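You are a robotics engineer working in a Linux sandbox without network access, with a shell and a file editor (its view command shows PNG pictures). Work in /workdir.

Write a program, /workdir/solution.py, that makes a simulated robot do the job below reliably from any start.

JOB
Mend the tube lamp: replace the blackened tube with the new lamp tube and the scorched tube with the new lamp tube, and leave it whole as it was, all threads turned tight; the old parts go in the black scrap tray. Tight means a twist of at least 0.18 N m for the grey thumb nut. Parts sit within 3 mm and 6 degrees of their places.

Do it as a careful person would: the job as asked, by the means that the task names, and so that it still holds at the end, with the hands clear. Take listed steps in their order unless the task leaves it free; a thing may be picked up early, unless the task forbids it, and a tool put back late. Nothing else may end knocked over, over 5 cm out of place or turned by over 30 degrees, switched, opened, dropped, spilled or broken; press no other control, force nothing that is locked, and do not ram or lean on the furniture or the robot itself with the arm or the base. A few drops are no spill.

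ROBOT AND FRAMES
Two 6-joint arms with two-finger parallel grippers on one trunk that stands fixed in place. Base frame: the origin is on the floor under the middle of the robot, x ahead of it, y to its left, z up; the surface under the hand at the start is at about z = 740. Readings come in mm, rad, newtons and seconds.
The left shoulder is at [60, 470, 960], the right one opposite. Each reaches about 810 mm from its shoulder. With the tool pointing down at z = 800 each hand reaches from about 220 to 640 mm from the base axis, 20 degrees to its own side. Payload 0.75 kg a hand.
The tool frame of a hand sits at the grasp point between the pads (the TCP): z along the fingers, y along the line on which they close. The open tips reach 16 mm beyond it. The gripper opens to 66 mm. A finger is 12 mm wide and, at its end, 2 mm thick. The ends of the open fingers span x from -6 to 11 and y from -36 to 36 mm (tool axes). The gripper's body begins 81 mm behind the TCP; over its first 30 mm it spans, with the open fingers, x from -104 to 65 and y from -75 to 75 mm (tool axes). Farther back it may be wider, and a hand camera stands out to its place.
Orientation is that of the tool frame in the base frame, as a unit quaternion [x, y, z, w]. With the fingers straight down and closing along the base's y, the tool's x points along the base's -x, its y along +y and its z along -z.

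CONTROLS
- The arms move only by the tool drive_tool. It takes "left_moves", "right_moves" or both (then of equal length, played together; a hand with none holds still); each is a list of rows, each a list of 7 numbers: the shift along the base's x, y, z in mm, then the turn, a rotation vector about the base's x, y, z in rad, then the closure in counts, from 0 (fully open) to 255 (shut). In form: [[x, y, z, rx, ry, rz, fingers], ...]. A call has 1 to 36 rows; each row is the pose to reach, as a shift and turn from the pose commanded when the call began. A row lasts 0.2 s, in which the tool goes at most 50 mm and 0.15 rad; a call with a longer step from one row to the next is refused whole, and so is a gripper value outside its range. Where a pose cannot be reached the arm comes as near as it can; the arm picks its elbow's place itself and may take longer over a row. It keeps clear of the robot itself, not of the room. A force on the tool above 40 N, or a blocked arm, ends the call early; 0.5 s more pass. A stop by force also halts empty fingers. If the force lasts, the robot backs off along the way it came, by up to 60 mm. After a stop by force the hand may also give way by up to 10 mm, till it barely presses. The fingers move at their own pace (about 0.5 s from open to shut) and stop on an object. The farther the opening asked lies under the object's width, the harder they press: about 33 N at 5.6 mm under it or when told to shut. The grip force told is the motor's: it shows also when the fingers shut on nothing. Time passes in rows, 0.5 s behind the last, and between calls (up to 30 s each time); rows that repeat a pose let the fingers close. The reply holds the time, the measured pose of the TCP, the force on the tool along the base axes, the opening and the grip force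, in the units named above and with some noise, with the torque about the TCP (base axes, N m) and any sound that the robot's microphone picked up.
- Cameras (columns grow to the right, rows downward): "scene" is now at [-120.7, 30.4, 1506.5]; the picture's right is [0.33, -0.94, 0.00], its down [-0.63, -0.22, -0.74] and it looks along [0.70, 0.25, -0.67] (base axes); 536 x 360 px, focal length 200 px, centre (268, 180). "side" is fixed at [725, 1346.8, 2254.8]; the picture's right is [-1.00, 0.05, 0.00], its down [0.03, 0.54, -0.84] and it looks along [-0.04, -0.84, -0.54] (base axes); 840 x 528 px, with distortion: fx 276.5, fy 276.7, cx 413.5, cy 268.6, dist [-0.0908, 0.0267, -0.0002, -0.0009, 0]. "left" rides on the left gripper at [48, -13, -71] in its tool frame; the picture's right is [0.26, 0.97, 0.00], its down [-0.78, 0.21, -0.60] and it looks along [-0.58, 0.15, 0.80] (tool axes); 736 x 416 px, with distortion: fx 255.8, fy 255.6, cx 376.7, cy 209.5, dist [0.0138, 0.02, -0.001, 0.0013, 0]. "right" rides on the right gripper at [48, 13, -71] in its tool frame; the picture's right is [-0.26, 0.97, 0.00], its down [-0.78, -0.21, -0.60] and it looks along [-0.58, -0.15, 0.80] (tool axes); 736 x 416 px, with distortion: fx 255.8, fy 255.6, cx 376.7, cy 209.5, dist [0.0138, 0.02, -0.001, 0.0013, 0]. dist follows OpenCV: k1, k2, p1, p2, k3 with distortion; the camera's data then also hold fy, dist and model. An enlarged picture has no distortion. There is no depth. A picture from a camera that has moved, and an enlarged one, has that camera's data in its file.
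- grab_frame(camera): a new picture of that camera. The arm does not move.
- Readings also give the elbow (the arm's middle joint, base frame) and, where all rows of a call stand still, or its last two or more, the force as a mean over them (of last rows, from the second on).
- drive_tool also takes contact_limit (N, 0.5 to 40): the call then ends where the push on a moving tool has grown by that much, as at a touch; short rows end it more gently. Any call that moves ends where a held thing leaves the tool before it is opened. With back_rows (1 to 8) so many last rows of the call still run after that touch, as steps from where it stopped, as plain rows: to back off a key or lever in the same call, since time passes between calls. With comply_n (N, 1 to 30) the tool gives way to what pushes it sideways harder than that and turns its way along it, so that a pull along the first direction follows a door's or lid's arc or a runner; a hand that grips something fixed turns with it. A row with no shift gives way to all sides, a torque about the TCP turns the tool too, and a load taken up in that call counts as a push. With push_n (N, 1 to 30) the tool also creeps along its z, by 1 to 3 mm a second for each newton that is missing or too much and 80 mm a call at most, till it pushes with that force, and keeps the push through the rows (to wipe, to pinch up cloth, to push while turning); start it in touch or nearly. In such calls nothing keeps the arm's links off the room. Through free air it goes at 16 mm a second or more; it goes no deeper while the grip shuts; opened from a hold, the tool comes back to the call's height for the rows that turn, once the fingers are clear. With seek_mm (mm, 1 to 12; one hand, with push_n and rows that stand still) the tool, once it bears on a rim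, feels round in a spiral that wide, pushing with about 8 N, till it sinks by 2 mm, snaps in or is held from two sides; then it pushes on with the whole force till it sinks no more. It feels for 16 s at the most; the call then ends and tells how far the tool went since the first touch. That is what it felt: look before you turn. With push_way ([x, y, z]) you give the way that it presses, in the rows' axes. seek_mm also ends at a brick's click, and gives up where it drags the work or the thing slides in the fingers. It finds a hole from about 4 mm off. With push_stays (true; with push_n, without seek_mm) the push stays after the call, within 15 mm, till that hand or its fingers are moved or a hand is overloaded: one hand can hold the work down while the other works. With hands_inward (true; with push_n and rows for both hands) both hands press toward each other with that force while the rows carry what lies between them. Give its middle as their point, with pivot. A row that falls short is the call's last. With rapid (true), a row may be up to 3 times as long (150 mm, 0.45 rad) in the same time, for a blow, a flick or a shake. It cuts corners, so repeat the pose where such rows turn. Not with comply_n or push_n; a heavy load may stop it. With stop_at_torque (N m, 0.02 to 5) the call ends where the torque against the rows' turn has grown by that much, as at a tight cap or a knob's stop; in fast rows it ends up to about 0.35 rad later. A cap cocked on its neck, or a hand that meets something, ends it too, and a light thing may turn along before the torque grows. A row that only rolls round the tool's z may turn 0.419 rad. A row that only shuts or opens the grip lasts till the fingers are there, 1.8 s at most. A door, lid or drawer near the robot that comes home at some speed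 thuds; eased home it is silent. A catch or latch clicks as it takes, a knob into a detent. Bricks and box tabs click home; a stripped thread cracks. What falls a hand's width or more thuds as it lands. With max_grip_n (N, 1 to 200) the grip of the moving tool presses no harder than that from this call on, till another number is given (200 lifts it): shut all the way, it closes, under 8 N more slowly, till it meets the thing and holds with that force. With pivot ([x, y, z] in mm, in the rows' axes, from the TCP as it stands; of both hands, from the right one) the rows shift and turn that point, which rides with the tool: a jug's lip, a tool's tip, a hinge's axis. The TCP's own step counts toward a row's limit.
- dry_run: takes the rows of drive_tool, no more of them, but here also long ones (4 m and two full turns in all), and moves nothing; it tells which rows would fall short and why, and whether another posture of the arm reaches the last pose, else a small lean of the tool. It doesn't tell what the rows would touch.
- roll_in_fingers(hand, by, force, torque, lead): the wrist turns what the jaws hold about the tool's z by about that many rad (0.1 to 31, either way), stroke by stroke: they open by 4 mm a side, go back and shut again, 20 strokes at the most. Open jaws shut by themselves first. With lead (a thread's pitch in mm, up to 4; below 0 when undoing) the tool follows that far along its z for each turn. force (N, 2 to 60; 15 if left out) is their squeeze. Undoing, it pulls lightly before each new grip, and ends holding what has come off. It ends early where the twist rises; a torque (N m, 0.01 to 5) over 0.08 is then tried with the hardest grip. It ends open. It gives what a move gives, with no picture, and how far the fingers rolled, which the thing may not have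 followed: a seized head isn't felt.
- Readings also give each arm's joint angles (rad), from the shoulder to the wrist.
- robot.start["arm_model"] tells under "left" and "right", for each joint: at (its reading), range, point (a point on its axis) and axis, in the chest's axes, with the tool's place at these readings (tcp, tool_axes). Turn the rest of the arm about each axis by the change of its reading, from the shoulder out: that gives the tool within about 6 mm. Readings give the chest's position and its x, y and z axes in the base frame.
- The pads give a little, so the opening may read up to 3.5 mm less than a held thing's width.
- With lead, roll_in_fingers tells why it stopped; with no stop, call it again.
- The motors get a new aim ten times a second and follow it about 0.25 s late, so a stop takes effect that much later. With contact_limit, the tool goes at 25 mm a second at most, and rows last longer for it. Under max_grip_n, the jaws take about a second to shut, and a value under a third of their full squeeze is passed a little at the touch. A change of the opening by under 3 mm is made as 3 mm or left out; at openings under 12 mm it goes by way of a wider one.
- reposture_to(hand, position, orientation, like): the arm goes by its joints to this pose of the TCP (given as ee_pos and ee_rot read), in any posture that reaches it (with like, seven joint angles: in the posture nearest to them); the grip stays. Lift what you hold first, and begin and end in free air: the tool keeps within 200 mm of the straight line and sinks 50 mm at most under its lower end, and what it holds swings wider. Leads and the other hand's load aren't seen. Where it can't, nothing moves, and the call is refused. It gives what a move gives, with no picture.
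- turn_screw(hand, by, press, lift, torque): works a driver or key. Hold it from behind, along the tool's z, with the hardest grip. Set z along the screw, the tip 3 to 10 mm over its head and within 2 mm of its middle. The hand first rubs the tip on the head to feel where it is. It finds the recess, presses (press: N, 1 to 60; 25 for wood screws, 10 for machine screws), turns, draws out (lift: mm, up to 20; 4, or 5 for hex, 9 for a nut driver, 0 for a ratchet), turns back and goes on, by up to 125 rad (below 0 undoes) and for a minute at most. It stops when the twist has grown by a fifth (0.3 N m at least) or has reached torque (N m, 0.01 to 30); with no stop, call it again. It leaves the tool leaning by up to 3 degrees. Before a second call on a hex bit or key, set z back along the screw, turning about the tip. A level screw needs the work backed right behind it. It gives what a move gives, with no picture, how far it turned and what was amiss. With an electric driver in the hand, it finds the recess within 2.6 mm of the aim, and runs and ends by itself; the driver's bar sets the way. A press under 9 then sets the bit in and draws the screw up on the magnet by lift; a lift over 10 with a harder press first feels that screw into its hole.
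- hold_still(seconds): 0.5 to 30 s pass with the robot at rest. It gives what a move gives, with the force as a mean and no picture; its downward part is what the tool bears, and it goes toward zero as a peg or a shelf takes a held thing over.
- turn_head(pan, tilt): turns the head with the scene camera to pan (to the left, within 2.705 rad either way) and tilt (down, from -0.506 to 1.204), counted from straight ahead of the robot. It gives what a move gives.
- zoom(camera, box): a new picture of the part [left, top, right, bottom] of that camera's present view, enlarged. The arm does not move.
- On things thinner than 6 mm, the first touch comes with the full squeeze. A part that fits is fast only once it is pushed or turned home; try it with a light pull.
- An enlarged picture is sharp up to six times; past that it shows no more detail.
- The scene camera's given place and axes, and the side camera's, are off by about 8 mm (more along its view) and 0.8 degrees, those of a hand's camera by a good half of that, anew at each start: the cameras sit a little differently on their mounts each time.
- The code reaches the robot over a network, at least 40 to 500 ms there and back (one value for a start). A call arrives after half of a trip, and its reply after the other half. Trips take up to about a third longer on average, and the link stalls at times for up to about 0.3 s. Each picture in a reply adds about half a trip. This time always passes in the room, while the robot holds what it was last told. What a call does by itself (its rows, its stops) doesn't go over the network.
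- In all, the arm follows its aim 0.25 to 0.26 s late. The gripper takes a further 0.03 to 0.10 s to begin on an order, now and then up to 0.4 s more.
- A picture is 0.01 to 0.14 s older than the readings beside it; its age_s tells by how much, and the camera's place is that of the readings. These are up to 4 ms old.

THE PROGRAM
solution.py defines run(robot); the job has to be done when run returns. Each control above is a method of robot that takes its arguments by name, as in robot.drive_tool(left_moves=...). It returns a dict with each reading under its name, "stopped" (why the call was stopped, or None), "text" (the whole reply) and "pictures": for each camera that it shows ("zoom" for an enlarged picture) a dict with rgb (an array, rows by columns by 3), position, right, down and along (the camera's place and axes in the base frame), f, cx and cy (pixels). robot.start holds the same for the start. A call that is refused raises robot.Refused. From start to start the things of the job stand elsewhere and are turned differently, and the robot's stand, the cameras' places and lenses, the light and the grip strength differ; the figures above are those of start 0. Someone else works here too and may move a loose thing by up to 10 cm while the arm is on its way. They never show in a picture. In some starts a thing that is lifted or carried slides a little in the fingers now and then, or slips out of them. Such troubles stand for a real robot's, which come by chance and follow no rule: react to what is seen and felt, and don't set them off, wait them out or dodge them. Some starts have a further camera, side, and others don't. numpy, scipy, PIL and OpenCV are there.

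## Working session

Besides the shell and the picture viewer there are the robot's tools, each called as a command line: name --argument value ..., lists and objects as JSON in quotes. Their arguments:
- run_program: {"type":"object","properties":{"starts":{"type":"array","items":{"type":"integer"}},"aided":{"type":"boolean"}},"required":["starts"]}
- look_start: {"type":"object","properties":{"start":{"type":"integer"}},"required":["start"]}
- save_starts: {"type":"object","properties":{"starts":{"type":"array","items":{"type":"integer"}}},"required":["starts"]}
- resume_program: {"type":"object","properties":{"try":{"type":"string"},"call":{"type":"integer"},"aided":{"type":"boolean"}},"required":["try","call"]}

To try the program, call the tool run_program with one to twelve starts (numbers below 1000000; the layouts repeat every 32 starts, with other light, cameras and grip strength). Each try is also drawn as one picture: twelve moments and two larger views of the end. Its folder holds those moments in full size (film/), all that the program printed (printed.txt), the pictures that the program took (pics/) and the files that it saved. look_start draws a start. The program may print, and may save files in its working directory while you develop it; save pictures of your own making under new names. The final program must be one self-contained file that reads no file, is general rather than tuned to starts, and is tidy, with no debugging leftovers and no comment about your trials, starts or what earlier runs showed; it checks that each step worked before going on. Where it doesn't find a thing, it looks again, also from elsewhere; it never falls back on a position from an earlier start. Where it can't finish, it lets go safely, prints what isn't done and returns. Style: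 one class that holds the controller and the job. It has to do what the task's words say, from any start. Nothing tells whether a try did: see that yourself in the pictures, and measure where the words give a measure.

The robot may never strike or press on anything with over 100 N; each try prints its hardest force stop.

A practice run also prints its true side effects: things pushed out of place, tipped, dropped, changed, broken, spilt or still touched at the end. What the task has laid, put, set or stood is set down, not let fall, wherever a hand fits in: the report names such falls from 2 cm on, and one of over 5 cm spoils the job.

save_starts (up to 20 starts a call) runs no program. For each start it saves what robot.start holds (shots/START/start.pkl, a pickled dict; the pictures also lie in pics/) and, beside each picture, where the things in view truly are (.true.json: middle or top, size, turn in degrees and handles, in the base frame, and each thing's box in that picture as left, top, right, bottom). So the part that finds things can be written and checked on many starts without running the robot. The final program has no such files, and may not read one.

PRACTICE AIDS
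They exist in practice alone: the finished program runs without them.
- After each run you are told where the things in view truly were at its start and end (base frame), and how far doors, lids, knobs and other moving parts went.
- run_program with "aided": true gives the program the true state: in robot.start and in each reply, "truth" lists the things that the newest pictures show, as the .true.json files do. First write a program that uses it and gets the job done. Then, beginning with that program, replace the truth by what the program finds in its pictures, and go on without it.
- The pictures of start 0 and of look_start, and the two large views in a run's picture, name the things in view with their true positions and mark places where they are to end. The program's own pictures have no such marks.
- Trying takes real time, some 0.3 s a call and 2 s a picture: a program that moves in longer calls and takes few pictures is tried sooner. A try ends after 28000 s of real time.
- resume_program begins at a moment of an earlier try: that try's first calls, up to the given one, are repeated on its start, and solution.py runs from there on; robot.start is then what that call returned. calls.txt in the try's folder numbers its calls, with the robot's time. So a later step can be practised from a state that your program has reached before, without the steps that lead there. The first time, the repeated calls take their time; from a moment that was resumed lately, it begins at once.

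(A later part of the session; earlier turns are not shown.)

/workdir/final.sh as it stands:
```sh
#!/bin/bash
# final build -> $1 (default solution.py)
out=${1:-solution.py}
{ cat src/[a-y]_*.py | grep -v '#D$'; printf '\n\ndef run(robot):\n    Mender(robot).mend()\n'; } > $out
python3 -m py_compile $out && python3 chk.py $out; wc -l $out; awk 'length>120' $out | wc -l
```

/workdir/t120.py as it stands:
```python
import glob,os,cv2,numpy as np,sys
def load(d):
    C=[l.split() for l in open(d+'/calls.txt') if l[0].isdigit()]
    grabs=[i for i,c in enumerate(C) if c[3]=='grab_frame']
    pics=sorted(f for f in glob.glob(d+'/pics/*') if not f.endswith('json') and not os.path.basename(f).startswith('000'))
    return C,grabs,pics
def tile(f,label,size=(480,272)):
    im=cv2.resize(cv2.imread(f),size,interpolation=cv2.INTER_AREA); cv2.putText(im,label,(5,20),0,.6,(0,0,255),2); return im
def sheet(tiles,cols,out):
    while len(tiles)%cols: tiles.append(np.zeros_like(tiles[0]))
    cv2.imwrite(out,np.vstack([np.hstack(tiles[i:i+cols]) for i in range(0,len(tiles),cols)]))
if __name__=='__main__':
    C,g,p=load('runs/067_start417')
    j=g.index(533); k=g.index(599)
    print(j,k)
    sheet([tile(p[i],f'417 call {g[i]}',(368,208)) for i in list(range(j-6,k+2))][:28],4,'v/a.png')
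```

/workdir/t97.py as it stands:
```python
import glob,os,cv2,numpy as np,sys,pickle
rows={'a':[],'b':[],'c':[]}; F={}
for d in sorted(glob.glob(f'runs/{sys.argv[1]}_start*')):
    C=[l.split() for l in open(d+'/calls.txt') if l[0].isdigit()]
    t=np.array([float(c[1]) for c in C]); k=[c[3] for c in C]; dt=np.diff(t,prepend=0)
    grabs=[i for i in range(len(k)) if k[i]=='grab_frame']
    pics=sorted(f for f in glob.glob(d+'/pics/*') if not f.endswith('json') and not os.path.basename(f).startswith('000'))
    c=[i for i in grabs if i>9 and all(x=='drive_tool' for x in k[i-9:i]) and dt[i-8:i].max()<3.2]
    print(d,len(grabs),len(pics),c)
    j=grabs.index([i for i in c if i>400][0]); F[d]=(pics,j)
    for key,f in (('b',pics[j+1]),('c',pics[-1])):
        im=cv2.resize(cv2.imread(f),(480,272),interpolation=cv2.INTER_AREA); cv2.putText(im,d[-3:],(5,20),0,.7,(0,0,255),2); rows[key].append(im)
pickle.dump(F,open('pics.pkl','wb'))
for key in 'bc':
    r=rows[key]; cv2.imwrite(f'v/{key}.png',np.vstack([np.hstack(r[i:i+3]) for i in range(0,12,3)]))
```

View /workdir/v/a.png

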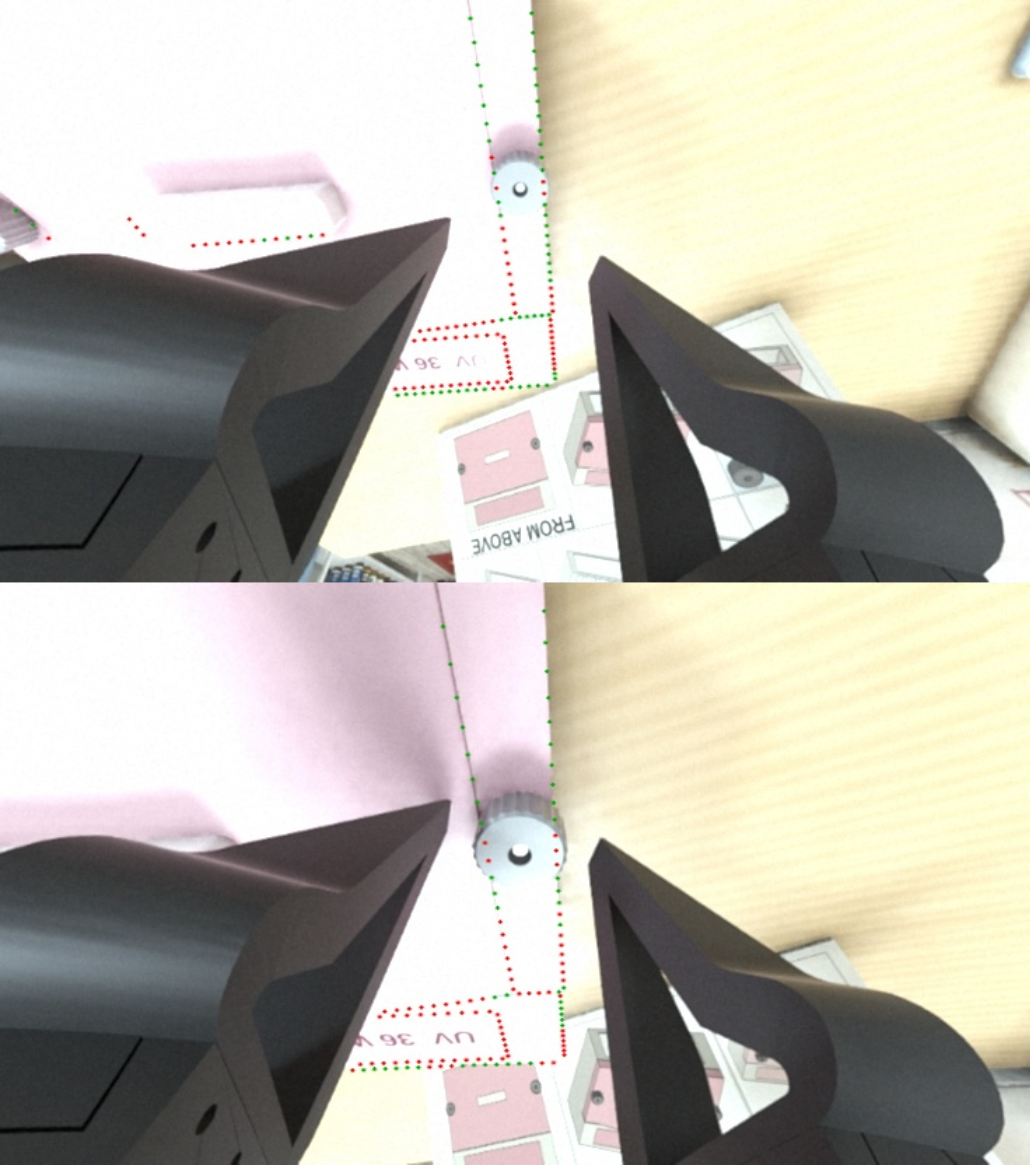

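```bash
cd /workdir && grep -H "lamp share 0\.[0-5]" runs/0[456]*_start*/out.txt | sed 's#runs/##; s#/out.txt:##' | awk '{print}' | sort -k7,7n | cut -c1-140 | head -90; cat runs/0[456]*_start*/out.txt | grep -c "lamp share"
```

```text
044_start202  [650] r fix lamp share 0.15 sup 53 sc -113 cov 0.11 sp 0.7 moved [-14.4   5.9  -1.9] [-0.3  0.4  0.6]
044_start202  [630] r fix lamp share 0.16 sup 57 sc -114 cov 0.11 sp 0.6 moved [-17.6   5.8   1.4] [-0.2  0.1  0.6]
044_start220  [448] r fix lamp share 0.19 sup 84 sc -127 cov 0.15 sp 0.4 moved [ -4.4 -23.5  -3.9] [-0.1 -0.1 -0.9]
044_start220  [488] r fix lamp share 0.19 sup 86 sc -131 cov 0.15 sp 0.5 moved [  4.8 -16.8  -1. ] [-0.3 -0.4  0.6]
044_start220  [468] r fix lamp share 0.20 sup 87 sc -117 cov 0.15 sp 0.4 moved [-0.4 22.2  0.2] [-0.7 -0.3  1.6]
044_start220  [508] r fix lamp share 0.22 sup 97 sc -120 cov 0.16 sp 0.4 moved [-0.7 20.3  0.3] [-0.2 -0.2  3.2]
044_start220  [428] r fix lamp share 0.23 sup 107 sc -113 cov 0.18 sp 0.3 moved [  5.8 -17.5   0.9] [-0.3 -0.1  0.7]
065_start395  [741] l fix lamp share 0.25 sup 54 sc -42 cov 0.10 sp 0.9 moved [-5.1 -6.3 -1. ] [-0.5 -0.3  1.3]
044_start220  [435] r find lamp share 0.29 sup 90 sc -39 cov 0.21 sp 1.6 moved [-169.5  -41.3   -0.5] [0.  0.2 1.1]
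044_start220  [439] r find lamp share 0.29 sup 86 sc -43 cov 0.24 sp 1.2 moved [-184.3  -63.4    0.6] [ 0.4  1.  12.6]
044_start220  [457] r find lamp share 0.30 sup 95 sc -42 cov 0.25 sp 1.1 moved [72.5 30.   1.7] [ 0.6 -1.2  0.1]
065_start413  [85] l refine lamp share 0.30 sup 44 sc -22 cov 0.12 sp 2.2 moved [-3.6 24.9 -1.8] [-0.1  0.1 11.7]
044_start220  [431] r find lamp share 0.31 sup 135 sc -58 cov 0.25 sp 0.5 moved [54.3 29.1 -3.7] [-0.4  1.7  4.5]
044_start220  [455] r find lamp share 0.31 sup 92 sc -35 cov 0.24 sp 2.6 moved [-243.7  -58.4    2.9] [ 0.8 -1.2  6. ]
064_start338  [268] l fix lamp share 0.31 sup 72 sc -28 cov 0.18 sp 0.6 moved [  1.5 -18.5   1. ] [ 0.   0.  -0.7]
042_start190  [86] l refine lamp share 0.33 sup 45 sc -14 cov 0.12 sp 1.2 moved [-4.1 16.5  1.6] [ 0.  -0.5 11.5]
044_start220  [433] r find lamp share 0.33 sup 88 sc -25 cov 0.31 sp 1.6 moved [-204.4  -94.1    4.2] [ 3.  -0.4 11.9]
044_start202  [543] r fix lamp share 0.34 sup 109 sc -17 cov 0.18 sp 0.3 moved [ 0.7  1.  -1.2] [-0.  -0.3 -1.6]
044_start220  [451] r find lamp share 0.34 sup 142 sc -38 cov 0.28 sp 0.6 moved [56.5 28.8  0.4] [0.6 2.2 4.5]
044_start220  [459] r find lamp share 0.34 sup 103 sc -23 cov 0.32 sp 1.2 moved [-194.5  -52.2    2.3] [-0.4  0.2  6.3]
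044_start202  [522] l refine lamp share 0.36 sup 36 sc -6 cov 0.05 sp 0.3 moved [-0.9  1.8 -2.2] [ 0.2 -0.3  0.2]
044_start220  [437] r find lamp share 0.36 sup 88 sc -13 cov 0.36 sp 2.3 moved [-177.3   16.8    2.8] [-2.7  0.2 -2.1]
044_start220  [453] r find lamp share 0.36 sup 89 sc -10 cov 0.37 sp 1.9 moved [-227.1 -111.5    1.6] [-0.4  1.4  9.3]
044_start202  [526] l refine lamp share 0.37 sup 38 sc -6 cov 0.06 sp 0.4 moved [0.9 1.9 0.3] [ 0.3  0.3 -1.1]
044_start220  [473] r find lamp share 0.37 sup 88 sc -13 cov 0.34 sp 1.9 moved [-202.4 -110.3    1.1] [0.1 1.4 8.1]
044_start220  [517] r find lamp share 0.37 sup 140 sc -3 cov 0.32 sp 0.7 moved [341.7 -50.5   3.4] [1.2 0.5 6. ]
044_start220  [475] r find lamp share 0.38 sup 130 sc -3 cov 0.27 sp 1.0 moved [240.9 236.9   1.2] [-1.9  1.4  6.2]
066_start363  [744] l refine lamp share 0.40 sup 23 sc -2 cov 0.06 sp 1.2 moved [ 5.9 -0.6  1.2] [ 0.1 -0.2 -1.1]
044_start220  [479] r find lamp share 0.41 sup 114 sc -1 cov 0.37 sp 1.8 moved [-14.6 287.7   2.3] [-2.4  1.2 27.7]
044_start202  [518] l refine lamp share 0.42 sup 49 sc 2 cov 0.07 sp 0.3 moved [-0.9  0.5  0.9] [-0.2  0.5 -1. ]
066_start395  [771] l refine lamp share 0.43 sup 24 sc -2 cov 0.07 sp 1.2 moved [ 3.   0.3 -2. ] [ 1.1  0.1 -2. ]
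044_start202  [514] l refine lamp share 0.44 sup 54 sc 10 cov 0.08 sp 0.3 moved [0.7 2.4 1.1] [ 0.1 -0.1 -0.9]
044_start220  [495] r find lamp share 0.44 sup 100 sc 11 cov 0.41 sp 2.7 moved [-23.3 329.7   1.9] [-1.   1.4 15.8]
044_start220  [497] r find lamp share 0.44 sup 125 sc 5 cov 0.37 sp 1.8 moved [316.9 190.5  -0.7] [-3.5  0.8  2.8]
044_start202  [506] l refine lamp share 0.45 sup 59 sc 10 cov 0.08 sp 0.2 moved [ 2.4  2.8 -1.7] [ 0.  -0.6  1.1]
066_start395  [750] l refine lamp share 0.45 sup 25 sc 1 cov 0.07 sp 1.2 moved [ 2.1 -0.2 -2. ] [ 1.1  0.1 -0.8]
044_start202  [510] l refine lamp share 0.46 sup 56 sc 7 cov 0.08 sp 0.3 moved [1.  1.2 1.5] [-0.   0.3  0.6]
066_start395  [764] l refine lamp share 0.46 sup 26 sc 1 cov 0.07 sp 1.2 moved [ 3.   0.4 -2.1] [ 1.1  0.1 -1.8]
044_start202  [633] r find lamp share 0.48 sup 87 sc 23 cov 0.42 sp 3.0 moved [-184.9  177.5   -1.4] [ -1.    0.  -32.5]
044_start220  [513] r find lamp share 0.48 sup 148 sc 38 cov 0.41 sp 2.9 moved [-26.6 306.9  -3.3] [-0.9  1.2 12.4]
044_start220  [515] r find lamp share 0.48 sup 117 sc 31 cov 0.46 sp 2.0 moved [ 80.8 362.5   1.7] [1.  2.1 9.9]
044_start220  [519] r find lamp share 0.48 sup 169 sc 41 cov 0.37 sp 1.5 moved [ 89.  325.1  -4.1] [-4.1  1.3  7.4]
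066_start363  [758] l refine lamp share 0.49 sup 28 sc -0 cov 0.08 sp 1.2 moved [5.8 0.6 0.9] [ 0.2 -0.1 -1.3]
066_start395  [757] l refine lamp share 0.49 sup 28 sc 1 cov 0.08 sp 1.2 moved [ 3.8  0.4 -2.6] [ 1.1  0.2 -1.4]
066_start395  [778] l refine lamp share 0.49 sup 28 sc 2 cov 0.08 sp 1.2 moved [ 3.   0.1 -2. ] [ 1.1  0.1 -1.9]
044_start202  [637] r find lamp share 0.50 sup 133 sc 33 cov 0.45 sp 1.7 moved [-52.7 302.9  -2.6] [-0.6  1.3 41. ]
044_start220  [471] r find lamp share 0.50 sup 92 sc 23 cov 0.48 sp 3.2 moved [-273.6   23.7   -2.5] [-1.5 -3.8  1.2]
044_start220  [499] r find lamp share 0.50 sup 174 sc 33 cov 0.38 sp 1.5 moved [ 83.2 326.8  -3.1] [-6.1  1.   6.3]
044_start220  [403] l refine lamp share 0.51 sup 36 sc 9 cov 0.06 sp 0.4 moved [ 2.2  0.7 -1.5] [-0.4 -0.3  0.1]
044_start220  [493] r find lamp share 0.51 sup 162 sc 47 cov 0.46 sp 2.4 moved [-27.3 301.8  -1.5] [ 0.4  1.1 12.7]
066_start363  [729] l refine lamp share 0.51 sup 29 sc 4 cov 0.08 sp 1.1 moved [4.9 0.3 0.3] [ 0.2 -0.  -0.4]
066_start363  [751] l refine lamp share 0.51 sup 29 sc 0 cov 0.08 sp 1.2 moved [5.8 0.2 1.1] [ 0.2 -0.2 -1.2]
068_start422  [94] l refine lamp share 0.51 sup 39 sc 9 cov 0.11 sp 1.3 moved [ 0.3 -0.5 -1.3] [-0.6  0.1 -0. ]
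044_start202  [659] r find lamp share 0.52 sup 101 sc 27 cov 0.34 sp 1.4 moved [236.8 198.4  -2.9] [ 3.5  0.1 -5.7]
044_start220  [477] r find lamp share 0.53 sup 94 sc 33 cov 0.52 sp 3.5 moved [-272.8   16.1   -2.1] [-2.1 -3.3  3. ]
044_start220  [491] r find lamp share 0.53 sup 97 sc 29 cov 0.53 sp 3.0 moved [-275.9   35.5   -0.9] [ 1.3 -1.9 -0.4]
044_start220  [407] l refine lamp share 0.54 sup 28 sc 8 cov 0.05 sp 0.5 moved [-1.3 -0.7 -0.9] [ 0.4 -0.1 -0.6]
044_start220  [511] r find lamp share 0.54 sup 93 sc 30 cov 0.52 sp 3.1 moved [-277.5   20.2   -2. ] [-1.7 -2.4  1.6]
066_start363  [737] l refine lamp share 0.54 sup 31 sc 4 cov 0.08 sp 1.2 moved [6.3 0.5 0.7] [ 0.2 -0.1 -0.5]
066_start395  [743] l refine lamp share 0.55 sup 30 sc 5 cov 0.08 sp 1.1 moved [-1.8 -1.4 -2.7] [ 1.   0.2 -0.3]
068_start422  [95] l fix lamp share 0.55 sup 40 sc 12 cov 0.11 sp 2.5 moved [ 0.2 -1.7 -1.6] [-0.4  0.3  0. ]
044_start202  [639] r find lamp share 0.57 sup 100 sc 39 cov 0.56 sp 3.5 moved [-129.9  182.1   -4.3] [-2.8 -1.6 42.4]
050_start260  [90] l fix lamp share 0.57 sup 36 sc 11 cov 0.10 sp 2.3 moved [ 0.7  9.5 -1.3] [-0.2 -0.1 -0.2]
066_start363  [722] l refine lamp share 0.57 sup 32 sc 8 cov 0.09 sp 1.2 moved [-1.5 -1.5 -2. ] [ 1.   0.2 -0.4]
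044_start202  [653] r find lamp share 0.59 sup 87 sc 30 cov 0.42 sp 2.9 moved [-111.8  220.2   -4.3] [ -0.4  -1.5 -47.6]
044_start202  [657] r find lamp share 0.59 sup 93 sc 36 cov 0.32 sp 2.8 moved [-140.1  198.    -1.8] [-1.9 -0.2 43.5]
050_start260  [709] l fix lamp share 0.59 sup 30 sc 12 cov 0.08 sp 2.3 moved [0.3 2.6 0.2] [ 0.3 -0.1 -0.2]
11018
```

```bash
cd /workdir && python3 - <<'E'
import cv2,numpy as np
a=[cv2.imread(f'runs/066_start{n}_refine_lamp.jpg') for n in ('363/d0722','363/d0744','395/d0743','395/d0771')]
cv2.imwrite('v/a.png',np.vstack([np.hstack(a[:2]),np.hstack(a[2:])]))
E
sed -n '/^  \[71[0-9]\]/,/^\[775\]/p' runs/066_start363/out.txt | cut -c1-170 | head -50
```

```text
  [715] l fix lamp share 0.72 sup 106 sc 53 cov 0.30 sp 0.3 moved [-0.2 -3.3  2. ] [-0.3  0.  -1. ]
  [717] l fix lamp share 0.82 sup 104 sc 60 cov 0.29 sp 0.3 moved [-2.1  0.9 -1. ] [0.3 0.2 0.2]
  [719] l fix lamp share 0.86 sup 94 sc 55 cov 0.26 sp 0.8 moved [ 1.4 -5.9  5.1] [-1.  -0.1  0.1]
[720] l closed in t=1392 p=[ 0.6 -0.1 -1.4] F=[ 3.3 -5.7 -2.3] Tz=-0.06 w=44.5 f=0.1
  [722] l refine lamp share 0.57 sup 32 sc 8 cov 0.09 sp 1.2 moved [-1.5 -1.5 -2. ] [ 1.   0.2 -0.4]
[726] l done up 4.57 twist -0.00 t=1405 p=[-5.9 -7.3 23.2] F=[-1.1 -1.8 -0.4] Tz=-0.03 w=24.8 f=10.0
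  [729] l refine lamp share 0.51 sup 29 sc 4 cov 0.08 sp 1.1 moved [4.9 0.3 0.3] [ 0.2 -0.  -0.4]
[734] l done up 3.64 twist -0.02 t=1421 p=[-4.5 -8.3 21.5] F=[-1.6 -1.5 -4.1] Tz=-0.04 w=24.8 f=10.0
  [737] l refine lamp share 0.54 sup 31 sc 4 cov 0.08 sp 1.2 moved [6.3 0.5 0.7] [ 0.2 -0.1 -0.5]
[741] l done up 2.72 twist 0.02 t=1436 p=[-4.9 -7.8 21.4] F=[-1.6 -3.8 -1.3] Tz=0.0 w=24.8 f=9.9
  [744] l refine lamp share 0.40 sup 23 sc -2 cov 0.06 sp 1.2 moved [ 5.9 -0.6  1.2] [ 0.1 -0.2 -1.1]
[748] l done up 1.79 twist 0.02 t=1451 p=[-2.5 -6.9 20.1] F=[ 0.2 -4.3 -5.8] Tz=0.01 w=24.8 f=10.1
  [751] l refine lamp share 0.51 sup 29 sc 0 cov 0.08 sp 1.2 moved [5.8 0.2 1.1] [ 0.2 -0.2 -1.2]
[755] l done up 0.86 twist -0.00 t=1466 p=[-2.8 -6.5 18.7] F=[ 2.8 -8.2 -3.7] Tz=0.0 w=24.8 f=10.1
  [758] l refine lamp share 0.49 sup 28 sc -0 cov 0.08 sp 1.2 moved [5.8 0.6 0.9] [ 0.2 -0.1 -1.3]
    <762> stopped in row 3 (left hand): the held thing left the tool; the commanded pose is now the measured one
  [771] l fix lamp share 0.83 sup 152 sc 87 cov 0.40 sp 0.2 moved [ 6.  -4.5 -4. ] [ 0.5 -0.  -4.3]
  [773] l fix lamp share 0.91 sup 164 sc 104 cov 0.45 sp 0.2 moved [ 0.1  0.  -0.4] [-0.3 -0.1  0.1]
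  [775] l fix lamp share 0.91 sup 147 sc 97 cov 0.39 sp 0.2 moved [0.  0.1 0.9] [-0.1  0.1  0.2]
  [777] l fix lamp share 0.76 sup 103 sc 53 cov 0.27 sp 0.9 moved [-0.3 -0.6 -0.4] [ 0.2 -0.1  0. ]
[778] l closed in t=1512 p=[-0.4 -0.1  0.4] F=[ 4.2 -7.2 -2.9] Tz=0.06 w=44.0 f=0.0
[781] l tighten 8.0 twist 0.29 idle 0.00 t=1516 p=[ 1.6 -0.2 20.4] F=[-5.2  8.5  3.9] Tz=0.27 w=24.2 f=32.5
[782] l tighten 6.0 twist 0.33 idle 0.00 t=1517 p=[ 1.5 -0.1 20.4] F=[-0.6 -0.5  8. ] Tz=0.33 w=24.2 f=33.0
[783] l tighten 4.0 twist 0.36 idle 0.00 t=1518 p=[ 1.6 -0.2 20.4] F=[-0.8  0.4 11.2] Tz=0.39 w=24.2 f=33.0
[784] l tighten 2.0 twist 0.43 idle 0.00 t=1519 p=[ 1.5 -0.2 20.3] F=[-1.2  0.2 12.7] Tz=0.47 w=24.2 f=33.1
CHECKPOINT close_up 788 1529.5
  [791] l fix lamp share 0.92 sup 144 sc 92 cov 0.38 sp 0.2 moved [0.6 0.9 0.7] [-0.  -0.3 -0.1]
  [793] l fix lamp share 0.92 sup 125 sc 77 cov 0.33 sp 0.2 moved [-0.2 -0.4  0.1] [0.1 0.  0.1]
  [795] l fix lamp share 0.93 sup 98 sc 63 cov 0.26 sp 0.2 moved [-0.3 -0.2  0.2] [-0.1 -0.1 -0.2]
[797] l closed in t=1546 p=[-0.4  0.2 -0.1] F=[ 0.9 -1.6 -4. ] Tz=-0.01 w=40.2 f=0.0
[798] l grasped hood t=1547 p=[  2.1   0.1 135.2] F=[ 2.1 -2.6  0.4] Tz=0.0 w=17.5 f=33.1
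[799] l unloaded t=1549 p=[-0.1 -0.6 -1.1] F=[ 3.  -3.3 -9. ] Tz=0.0 w=17.5 f=33.1
[800] l dragged 2.2 t=1551 p=[-7.3 -3.  -3.7] F=[-13.3  10.4  -5. ] Tz=-0.3 w=17.5 f=33.0
[801] l dragged 1.6 t=1552 p=[-5.4  2.1 -3.6] F=[-13.2   8.6  -7.5] Tz=-0.39 w=17.5 f=33.2
[802] l dragged 1.4 t=1554 p=[-5.3  1.5 -2.9] F=[ 4.5 -8.2 -5.9] Tz=-0.46 w=17.5 f=32.9
  [807] l refine lamp share 0.93 sup 149 sc 98 cov 0.39 sp 0.2 moved [ 0.8  0.4 -0.1] [ 1.   0.3 -1.3]
CHECKPOINT put_lamp_home 808 1568.4
The lamp is mended.
ALL DONE
```

View /workdir/v/a.png

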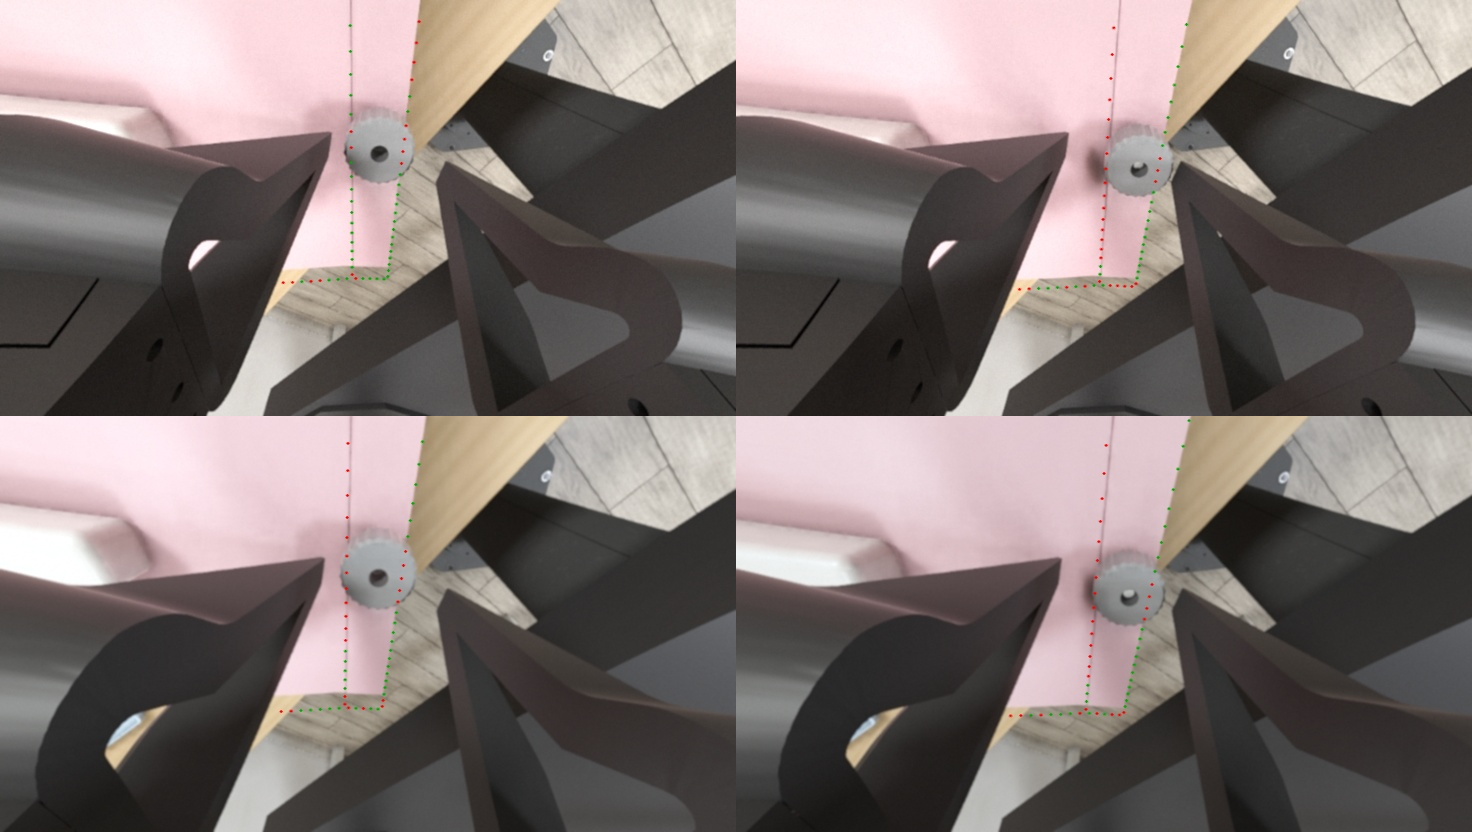

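```bash
cd /workdir && ./final.sh | tail -4 && cp solution.py final_v3.py && cp -r src src_ctx18b && diff final_v2.py final_v3.py
```

```text
unused globals {'run'}
unused methods {'__init__', 'mend'}
2281 solution.py
0
1343c1343
<             seen = self.refine(arm, thing, 12, NEARBY) if thing is self.lamp else self.fix(arm, thing, 15)
---
>             seen = thing is self.lamp and self.refine(arm, thing, 12, NEARBY) or self.fix(arm, thing, 15)
```

run_program --starts '[428,429,430,431,432,433,434,435,436,437,438,439]'

```text
start 428: the program ran to its end; ended at 1760 s after 819 calls; force stops 0; side effects: none; picture: runs/069_start428/film.png
truly, at the start (base frame, mm): tube lamp middle [452.0, 67.0, 799.0], turned -101.0 degrees; lamp hood middle [420.0, 73.0, 851.0], turned -101.0 degrees; lamp tube middle [356.0, 536.0, 762.0], turned -105.0 degrees; lamp tube middle [341.0, 479.0, 762.0], turned -105.0 degrees; grey thumb nut middle [443.0, 193.0, 855.0], turned -101.0 degrees; grey thumb nut middle [397.0, -47.0, 855.0], turned -101.0 degrees; black scrap tray top [462.0, -279.0, 744.0], turned -77.0 degrees; black scrap tray middle [462.0, -279.0, 755.0], turned -77.0 degrees
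truly, at the end (base frame, mm): tube lamp middle [445.0, 71.0, 799.0], turned -105.0 degrees; lamp hood middle [413.0, 79.0, 851.0], turned -104.0 degrees; lamp tube middle [453.0, 146.0, 806.0], turned -105.0 degrees; lamp tube middle [428.0, 50.0, 806.0], turned -105.0 degrees; grey thumb nut middle [444.0, 197.0, 855.0], turned 52.0 degrees; grey thumb nut middle [382.0, -39.0, 855.0], turned 48.0 degrees; blackened tube middle [456.0, -247.0, 753.0], turned 101.0 degrees; scorched tube middle [461.0, -293.0, 753.0], turned 102.0 degrees; black scrap tray top [461.0, -278.0, 744.0], turned -77.0 degrees; blue tube tray middle [352.0, 507.0, 752.0], turned -105.0 degrees; black scrap tray middle [461.0, -278.0, 755.0], turned -77.0 degrees
truly, parts that move: pink mailer left inner wall turns from 90 (shut) to 0 (open) degrees: 0 at the start, 0 to 0 on the way, 0 at the end
The lamp is mended.

start 429: the program ran to its end; ended at 1579 s after 842 calls; force stops 0; side effects: none; picture: runs/069_start429/film.png
truly, at the start (base frame, mm): tube lamp middle [420.0, 31.0, 799.0], turned -79.0 degrees; lamp hood middle [388.0, 25.0, 851.0], turned -79.0 degrees; lamp tube middle [443.0, 428.0, 762.0], turned -98.0 degrees; lamp tube middle [435.0, 370.0, 762.0], turned -98.0 degrees; grey thumb nut middle [365.0, 145.0, 855.0], turned -79.0 degrees; grey thumb nut middle [410.0, -95.0, 855.0], turned -79.0 degrees; black scrap tray top [437.0, -354.0, 744.0], turned -72.0 degrees; blue tube tray middle [443.0, 399.0, 752.0], turned -98.0 degrees; black scrap tray middle [437.0, -354.0, 755.0], turned -72.0 degrees; tube lamp leaflet middle [722.0, -116.0, 873.0], turned -95.0 degrees
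truly, at the end (base frame, mm): tube lamp middle [413.0, 26.0, 799.0], turned -84.0 degrees; lamp hood middle [381.0, 22.0, 851.0], turned -84.0 degrees; lamp tube middle [394.0, 100.0, 806.0], turned -84.0 degrees; lamp tube middle [405.0, 0.0, 806.0], turned -84.0 degrees; grey thumb nut middle [368.0, 144.0, 855.0], turned 57.0 degrees; grey thumb nut middle [394.0, -99.0, 855.0], turned 59.0 degrees; blackened tube middle [434.0, -332.0, 753.0], turned 109.0 degrees; scorched tube middle [446.0, -370.0, 753.0], turned 107.0 degrees; black scrap tray top [437.0, -354.0, 744.0], turned -72.0 degrees; blue tube tray middle [443.0, 399.0, 752.0], turned -98.0 degrees; black scrap tray middle [437.0, -354.0, 755.0], turned -72.0 degrees
truly, parts that move: pink mailer left inner wall turns from 90 (shut) to 0 (open) degrees: 0 at the start, 0 to 0 on the way, 0 at the end
The lamp is mended.

start 430: the program ran to its end; ended at 1465 s after 791 calls; force stops 0; side effects: none; picture: runs/069_start430/film.png
truly, at the start (base frame, mm): tube lamp middle [487.0, 156.0, 799.0], turned -85.0 degrees; lamp hood middle [454.0, 153.0, 851.0], turned -85.0 degrees; lamp tube middle [439.0, 624.0, 762.0], turned -65.0 degrees; lamp tube middle [464.0, 571.0, 762.0], turned -65.0 degrees; grey thumb nut middle [444.0, 275.0, 855.0], turned -85.0 degrees; grey thumb nut middle [464.0, 32.0, 855.0], turned -85.0 degrees; black scrap tray top [385.0, -227.0, 744.0], turned -79.0 degrees; black scrap tray middle [385.0, -227.0, 755.0], turned -79.0 degrees
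truly, at the end (base frame, mm): tube lamp middle [486.0, 153.0, 799.0], turned -87.0 degrees; lamp hood middle [453.0, 152.0, 851.0], turned -87.0 degrees; lamp tube middle [471.0, 227.0, 806.0], turned -87.0 degrees; lamp tube middle [476.0, 127.0, 806.0], turned -87.0 degrees; grey thumb nut middle [447.0, 273.0, 855.0], turned 72.0 degrees; grey thumb nut middle [459.0, 29.0, 855.0], turned 42.0 degrees; blackened tube middle [385.0, -206.0, 753.0], turned -79.0 degrees; scorched tube middle [395.0, -254.0, 753.0], turned -79.0 degrees; black scrap tray top [385.0, -227.0, 744.0], turned -79.0 degrees; blue tube tray middle [455.0, 599.0, 752.0], turned -65.0 degrees
truly, parts that move: pink mailer left inner wall turns from 90 (shut) to 0 (open) degrees: 0 at the start, 0 to 0 on the way, 0 at the end
The lamp is mended.

start 431: the program ran to its end; ended at 1458 s after 809 calls; force stops 0; side effects: none; picture: runs/069_start431/film.png
truly, at the start (base frame, mm): tube lamp middle [432.0, 109.0, 799.0], turned -106.0 degrees; lamp hood middle [400.0, 118.0, 851.0], turned -106.0 degrees; lamp tube middle [413.0, 574.0, 762.0], turned -97.0 degrees; lamp tube middle [406.0, 516.0, 762.0], turned -97.0 degrees; grey thumb nut middle [435.0, 235.0, 855.0], turned -106.0 degrees; grey thumb nut middle [365.0, 1.0, 855.0], turned -106.0 degrees; black scrap tray top [486.0, -213.0, 744.0], turned -66.0 degrees; black scrap tray middle [486.0, -213.0, 755.0], turned -66.0 degrees; blue tube tray middle [413.0, 544.0, 752.0], turned -97.0 degrees
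truly, at the end (base frame, mm): tube lamp middle [423.0, 118.0, 799.0], turned -109.0 degrees; lamp hood middle [392.0, 129.0, 851.0], turned -109.0 degrees; grey thumb nut middle [432.0, 244.0, 855.0], turned 25.0 degrees; grey thumb nut middle [353.0, 13.0, 855.0], turned 52.0 degrees; blackened tube middle [482.0, -189.0, 753.0], turned 115.0 degrees; scorched tube middle [489.0, -227.0, 753.0], turned 114.0 degrees; black scrap tray top [486.0, -213.0, 744.0], turned -66.0 degrees; blue tube tray middle [413.0, 544.0, 752.0], turned -97.0 degrees
The lamp is mended.

start 432: the program ran to its end; ended at 1467 s after 828 calls; force stops 0; side effects: none; picture: runs/069_start432/film.png
truly, at the start (base frame, mm): tube lamp middle [432.0, 111.0, 799.0], turned -125.0 degrees; lamp hood middle [405.0, 130.0, 851.0], turned -125.0 degrees; lamp tube middle [452.0, 671.0, 762.0], turned -92.0 degrees; lamp tube middle [450.0, 613.0, 762.0], turned -92.0 degrees; grey thumb nut middle [475.0, 230.0, 855.0], turned -125.0 degrees; grey thumb nut middle [335.0, 30.0, 855.0], turned -125.0 degrees; black scrap tray top [417.0, -186.0, 744.0], turned -65.0 degrees; black scrap tray middle [417.0, -186.0, 755.0], turned -65.0 degrees
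truly, at the end (base frame, mm): tube lamp middle [423.0, 108.0, 799.0], turned -118.0 degrees; lamp hood middle [393.0, 123.0, 851.0], turned -118.0 degrees; lamp tube middle [447.0, 180.0, 806.0], turned -118.0 degrees; lamp tube middle [401.0, 91.0, 806.0], turned -118.0 degrees; grey thumb nut middle [450.0, 231.0, 855.0], turned 30.0 degrees; grey thumb nut middle [337.0, 15.0, 855.0], turned 40.0 degrees; blackened tube middle [412.0, -163.0, 753.0], turned 115.0 degrees; scorched tube middle [433.0, -207.0, 753.0], turned 116.0 degrees; black scrap tray top [417.0, -186.0, 744.0], turned -65.0 degrees; blue tube tray middle [455.0, 642.0, 752.0], turned -91.0 degrees
Trying again: the left arm was stopped
The lamp is mended.

start 433: the program ran to its end; ended at 1730 s after 830 calls; force stops 0; side effects: none; picture: runs/069_start433/film.png
truly, at the start (base frame, mm): tube lamp middle [492.0, 152.0, 799.0], turned -77.0 degrees; lamp hood middle [460.0, 145.0, 851.0], turned -77.0 degrees; lamp tube middle [469.0, 522.0, 762.0], turned -91.0 degrees; lamp tube middle [468.0, 464.0, 762.0], turned -91.0 degrees; grey thumb nut middle [433.0, 264.0, 855.0], turned -77.0 degrees; grey thumb nut middle [488.0, 26.0, 855.0], turned -77.0 degrees; black scrap tray top [392.0, -311.0, 744.0], turned -93.0 degrees; blue tube tray middle [472.0, 493.0, 752.0], turned -91.0 degrees; black scrap tray middle [392.0, -311.0, 755.0], turned -93.0 degrees
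truly, at the end (base frame, mm): tube lamp middle [489.0, 146.0, 799.0], turned -80.0 degrees; lamp hood middle [456.0, 141.0, 851.0], turned -80.0 degrees; grey thumb nut middle [434.0, 260.0, 855.0], turned 51.0 degrees; grey thumb nut middle [478.0, 20.0, 855.0], turned 70.0 degrees; blackened tube middle [395.0, -287.0, 753.0], turned -93.0 degrees; scorched tube middle [390.0, -336.0, 753.0], turned -93.0 degrees; black scrap tray top [392.0, -311.0, 744.0], turned -93.0 degrees; blue tube tray middle [472.0, 493.0, 752.0], turned -91.0 degrees; black scrap tray middle [392.0, -311.0, 755.0], turned -93.0 degrees
The lamp is mended.

start 434: the program ran to its end; ended at 1869 s after 832 calls; force stops 0; side effects: none; picture: runs/069_start434/film.png
truly, at the start (base frame, mm): tube lamp middle [439.0, 211.0, 799.0], turned -106.0 degrees; lamp hood middle [407.0, 220.0, 851.0], turned -106.0 degrees; lamp tube middle [458.0, 531.0, 762.0], turned -94.0 degrees; lamp tube middle [454.0, 473.0, 762.0], turned -94.0 degrees; grey thumb nut middle [441.0, 338.0, 855.0], turned -106.0 degrees; grey thumb nut middle [374.0, 103.0, 855.0], turned -106.0 degrees; black scrap tray top [393.0, -259.0, 744.0], turned -107.0 degrees; black scrap tray middle [393.0, -259.0, 755.0], turned -107.0 degrees; blue tube tray middle [459.0, 502.0, 752.0], turned -94.0 degrees; tube lamp leaflet middle [733.0, 184.0, 873.0], turned -91.0 degrees
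truly, at the end (base frame, mm): tube lamp middle [437.0, 208.0, 799.0], turned -109.0 degrees; lamp hood middle [405.0, 219.0, 851.0], turned -110.0 degrees; lamp tube middle [451.0, 283.0, 806.0], turned -109.0 degrees; lamp tube middle [417.0, 188.0, 806.0], turned -109.0 degrees; grey thumb nut middle [446.0, 334.0, 855.0], turned 44.0 degrees; grey thumb nut middle [365.0, 104.0, 855.0], turned 17.0 degrees; blackened tube middle [397.0, -233.0, 753.0], turned -108.0 degrees; scorched tube middle [382.0, -279.0, 753.0], turned -107.0 degrees; black scrap tray top [393.0, -259.0, 744.0], turned -107.0 degrees; blue tube tray middle [459.0, 501.0, 752.0], turned -94.0 degrees; black scrap tray middle [393.0, -259.0, 755.0], turned -107.0 degrees
truly, parts that move: pink mailer left inner wall turns from 90 (shut) to 0 (open) degrees: 0 at the start, 0 to 0 on the way, 0 at the end
The lamp is mended.

start 435: the program ran to its end; ended at 1579 s after 776 calls; force stops 0; side effects: none; picture: runs/069_start435/film.png
truly, at the start (base frame, mm): tube lamp middle [458.0, 93.0, 799.0], turned -117.0 degrees; lamp hood middle [428.0, 108.0, 851.0], turned -117.0 degrees; lamp tube middle [422.0, 583.0, 762.0], turned -106.0 degrees; lamp tube middle [406.0, 527.0, 762.0], turned -106.0 degrees; grey thumb nut middle [485.0, 216.0, 855.0], turned -117.0 degrees; grey thumb nut middle [372.0, 0.0, 855.0], turned -117.0 degrees; black scrap tray top [401.0, -174.0, 744.0], turned -99.0 degrees; black scrap tray middle [401.0, -174.0, 755.0], turned -99.0 degrees
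truly, at the end (base frame, mm): tube lamp middle [453.0, 89.0, 799.0], turned -115.0 degrees; lamp hood middle [423.0, 103.0, 851.0], turned -115.0 degrees; grey thumb nut middle [476.0, 213.0, 855.0], turned 41.0 degrees; grey thumb nut middle [371.0, -7.0, 855.0], turned 29.0 degrees; blackened tube middle [404.0, -147.0, 753.0], turned 81.0 degrees; scorched tube middle [398.0, -197.0, 753.0], turned -99.0 degrees; black scrap tray top [401.0, -174.0, 744.0], turned -99.0 degrees; blue tube tray middle [417.0, 553.0, 752.0], turned -106.0 degrees
The lamp is mended.

start 436: the program ran to its end; ended at 1541 s after 840 calls; force stops 0; side effects: none; picture: runs/069_start436/film.png
truly, at the start (base frame, mm): tube lamp middle [439.0, 368.0, 799.0], turned -83.0 degrees; lamp hood middle [406.0, 364.0, 851.0], turned -83.0 degrees; lamp tube middle [437.0, 634.0, 762.0], turned -87.0 degrees; lamp tube middle [441.0, 576.0, 762.0], turned -87.0 degrees; grey thumb nut middle [392.0, 485.0, 855.0], turned -83.0 degrees; grey thumb nut middle [421.0, 243.0, 855.0], turned -83.0 degrees; black scrap tray top [448.0, -126.0, 744.0], turned -119.0 degrees; black scrap tray middle [448.0, -126.0, 755.0], turned -119.0 degrees; blue tube tray middle [443.0, 605.0, 752.0], turned -87.0 degrees
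truly, at the end (base frame, mm): tube lamp middle [437.0, 372.0, 799.0], turned -85.0 degrees; lamp hood middle [403.0, 369.0, 851.0], turned -86.0 degrees; lamp tube middle [419.0, 446.0, 806.0], turned -85.0 degrees; lamp tube middle [427.0, 346.0, 806.0], turned -85.0 degrees; grey thumb nut middle [394.0, 491.0, 855.0], turned 75.0 degrees; grey thumb nut middle [413.0, 248.0, 855.0], turned 53.0 degrees; blackened tube middle [465.0, -102.0, 753.0], turned 62.0 degrees; scorched tube middle [445.0, -145.0, 753.0], turned 61.0 degrees; black scrap tray top [448.0, -126.0, 744.0], turned -119.0 degrees; blue tube tray middle [443.0, 605.0, 752.0], turned -87.0 degrees
truly, parts that move: pink mailer left inner wall turns from 90 (shut) to 0 (open) degrees: 0 at the start, 0 to 0 on the way, 0 at the end
The lamp is mended.

start 437: the program ran to its end; ended at 1651 s after 867 calls; force stops 0; side effects: none; picture: runs/069_start437/film.png
truly, at the start (base frame, mm): tube lamp middle [407.0, 119.0, 799.0], turned -97.0 degrees; lamp hood middle [374.0, 123.0, 851.0], turned -97.0 degrees; lamp tube middle [458.0, 476.0, 762.0], turned -100.0 degrees; lamp tube middle [448.0, 418.0, 762.0], turned -100.0 degrees; grey thumb nut middle [389.0, 244.0, 855.0], turned -97.0 degrees; grey thumb nut middle [359.0, 2.0, 855.0], turned -97.0 degrees; black scrap tray top [401.0, -345.0, 744.0], turned -50.0 degrees; black scrap tray middle [401.0, -345.0, 755.0], turned -50.0 degrees
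truly, at the end (base frame, mm): tube lamp middle [412.0, 123.0, 799.0], turned -98.0 degrees; lamp hood middle [380.0, 129.0, 851.0], turned -98.0 degrees; lamp tube middle [411.0, 199.0, 806.0], turned -98.0 degrees; lamp tube middle [397.0, 100.0, 806.0], turned -98.0 degrees; grey thumb nut middle [397.0, 249.0, 855.0], turned 70.0 degrees; grey thumb nut middle [362.0, 7.0, 855.0], turned 29.0 degrees; blackened tube middle [391.0, -326.0, 753.0], turned -50.0 degrees; scorched tube middle [422.0, -363.0, 753.0], turned -50.0 degrees; black scrap tray top [401.0, -345.0, 744.0], turned -50.0 degrees; blue tube tray middle [456.0, 446.0, 752.0], turned -100.0 degrees; black scrap tray middle [401.0, -345.0, 755.0], turned -50.0 degrees
truly, parts that move: pink mailer left inner wall turns from 90 (shut) to 0 (open) degrees: 0 at the start, 0 to 0 on the way, 0 at the end
The lamp is mended.

start 438: the program ran to its end; ended at 1744 s after 821 calls; force stops 0; side effects: none; picture: runs/069_start438/film.png
truly, at the start (base frame, mm): tube lamp middle [464.0, 203.0, 799.0], turned -65.0 degrees; lamp hood middle [434.0, 189.0, 851.0], turned -65.0 degrees; lamp tube middle [404.0, 578.0, 762.0], turned -95.0 degrees; lamp tube middle [399.0, 520.0, 762.0], turned -95.0 degrees; grey thumb nut middle [382.0, 300.0, 855.0], turned -65.0 degrees; grey thumb nut middle [486.0, 79.0, 855.0], turned -65.0 degrees; black scrap tray top [446.0, -193.0, 744.0], turned -107.0 degrees; black scrap tray middle [446.0, -193.0, 755.0], turned -107.0 degrees; blue tube tray middle [405.0, 549.0, 752.0], turned -95.0 degrees; tube lamp leaflet middle [760.0, 251.0, 873.0], turned -92.0 degrees
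truly, at the end (base frame, mm): tube lamp middle [463.0, 201.0, 799.0], turned -69.0 degrees; lamp hood middle [433.0, 189.0, 851.0], turned -69.0 degrees; lamp tube middle [426.0, 267.0, 806.0], turned -69.0 degrees; lamp tube middle [462.0, 174.0, 806.0], turned -69.0 degrees; grey thumb nut middle [389.0, 304.0, 855.0], turned 89.0 degrees; grey thumb nut middle [476.0, 75.0, 855.0], turned 73.0 degrees; blackened tube middle [456.0, -170.0, 753.0], turned 73.0 degrees; scorched tube middle [441.0, -217.0, 753.0], turned -107.0 degrees; black scrap tray top [446.0, -193.0, 744.0], turned -107.0 degrees; blue tube tray middle [405.0, 549.0, 752.0], turned -95.0 degrees
truly, parts that move: pink mailer left inner wall turns from 90 (shut) to 0 (open) degrees: 0 at the start, 0 to 0 on the way, 0 at the end
The lamp is mended.

start 439: the program ran to its end; ended at 1478 s after 802 calls; force stops 0; side effects: none; picture: runs/069_start439/film.png
truly, at the start (base frame, mm): tube lamp middle [474.0, 180.0, 799.0], turned -137.0 degrees; lamp hood middle [451.0, 204.0, 851.0], turned -137.0 degrees; lamp tube middle [446.0, 528.0, 762.0], turned -107.0 degrees; lamp tube middle [430.0, 473.0, 762.0], turned -107.0 degrees; grey thumb nut middle [541.0, 287.0, 855.0], turned -137.0 degrees; grey thumb nut middle [362.0, 121.0, 855.0], turned -137.0 degrees; black scrap tray top [508.0, -243.0, 744.0], turned -71.0 degrees; blue tube tray middle [441.0, 500.0, 752.0], turned -107.0 degrees; black scrap tray middle [508.0, -243.0, 755.0], turned -71.0 degrees; tube lamp leaflet middle [819.0, 154.0, 873.0], turned -92.0 degrees
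truly, at the end (base frame, mm): tube lamp middle [475.0, 187.0, 799.0], turned -138.0 degrees; lamp hood middle [453.0, 212.0, 851.0], turned -138.0 degrees; grey thumb nut middle [544.0, 293.0, 855.0], turned 19.0 degrees; grey thumb nut middle [362.0, 130.0, 855.0], turned 16.0 degrees; blackened tube middle [493.0, -209.0, 753.0], turned 109.0 degrees; scorched tube middle [505.0, -255.0, 753.0], turned 108.0 degrees; black scrap tray top [507.0, -240.0, 744.0], turned -72.0 degrees; blue tube tray middle [441.0, 500.0, 752.0], turned -107.0 degrees
The lamp is mended.
```

```bash
cd /workdir && cmp solution.py final_v3.py && echo same; python3 t97.py 069; cat > t123.py <<'E'
from t120 import *
import pickle
F=pickle.load(open('pics.pkl','rb'))
T=[]
for d,(p,j) in F.items():
    T.append(tile(p[j-7],d[-3:]))
sheet(T,3,'v/a.png')
E
python3 t123.py
```

```text
same
runs/069_start428 224 224 [83, 559]
runs/069_start429 223 223 [522, 759]
runs/069_start430 218 218 [533, 789]
runs/069_start431 227 227 [558]
runs/069_start432 230 230 [537]
runs/069_start433 222 222 [542, 828]
runs/069_start434 224 224 [552]
runs/069_start435 225 225 [538]
runs/069_start436 221 221 [519, 671]
runs/069_start437 227 227 [84, 556, 865]
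runs/069_start438 232 232 [564]
runs/069_start439 215 215 [535]
```

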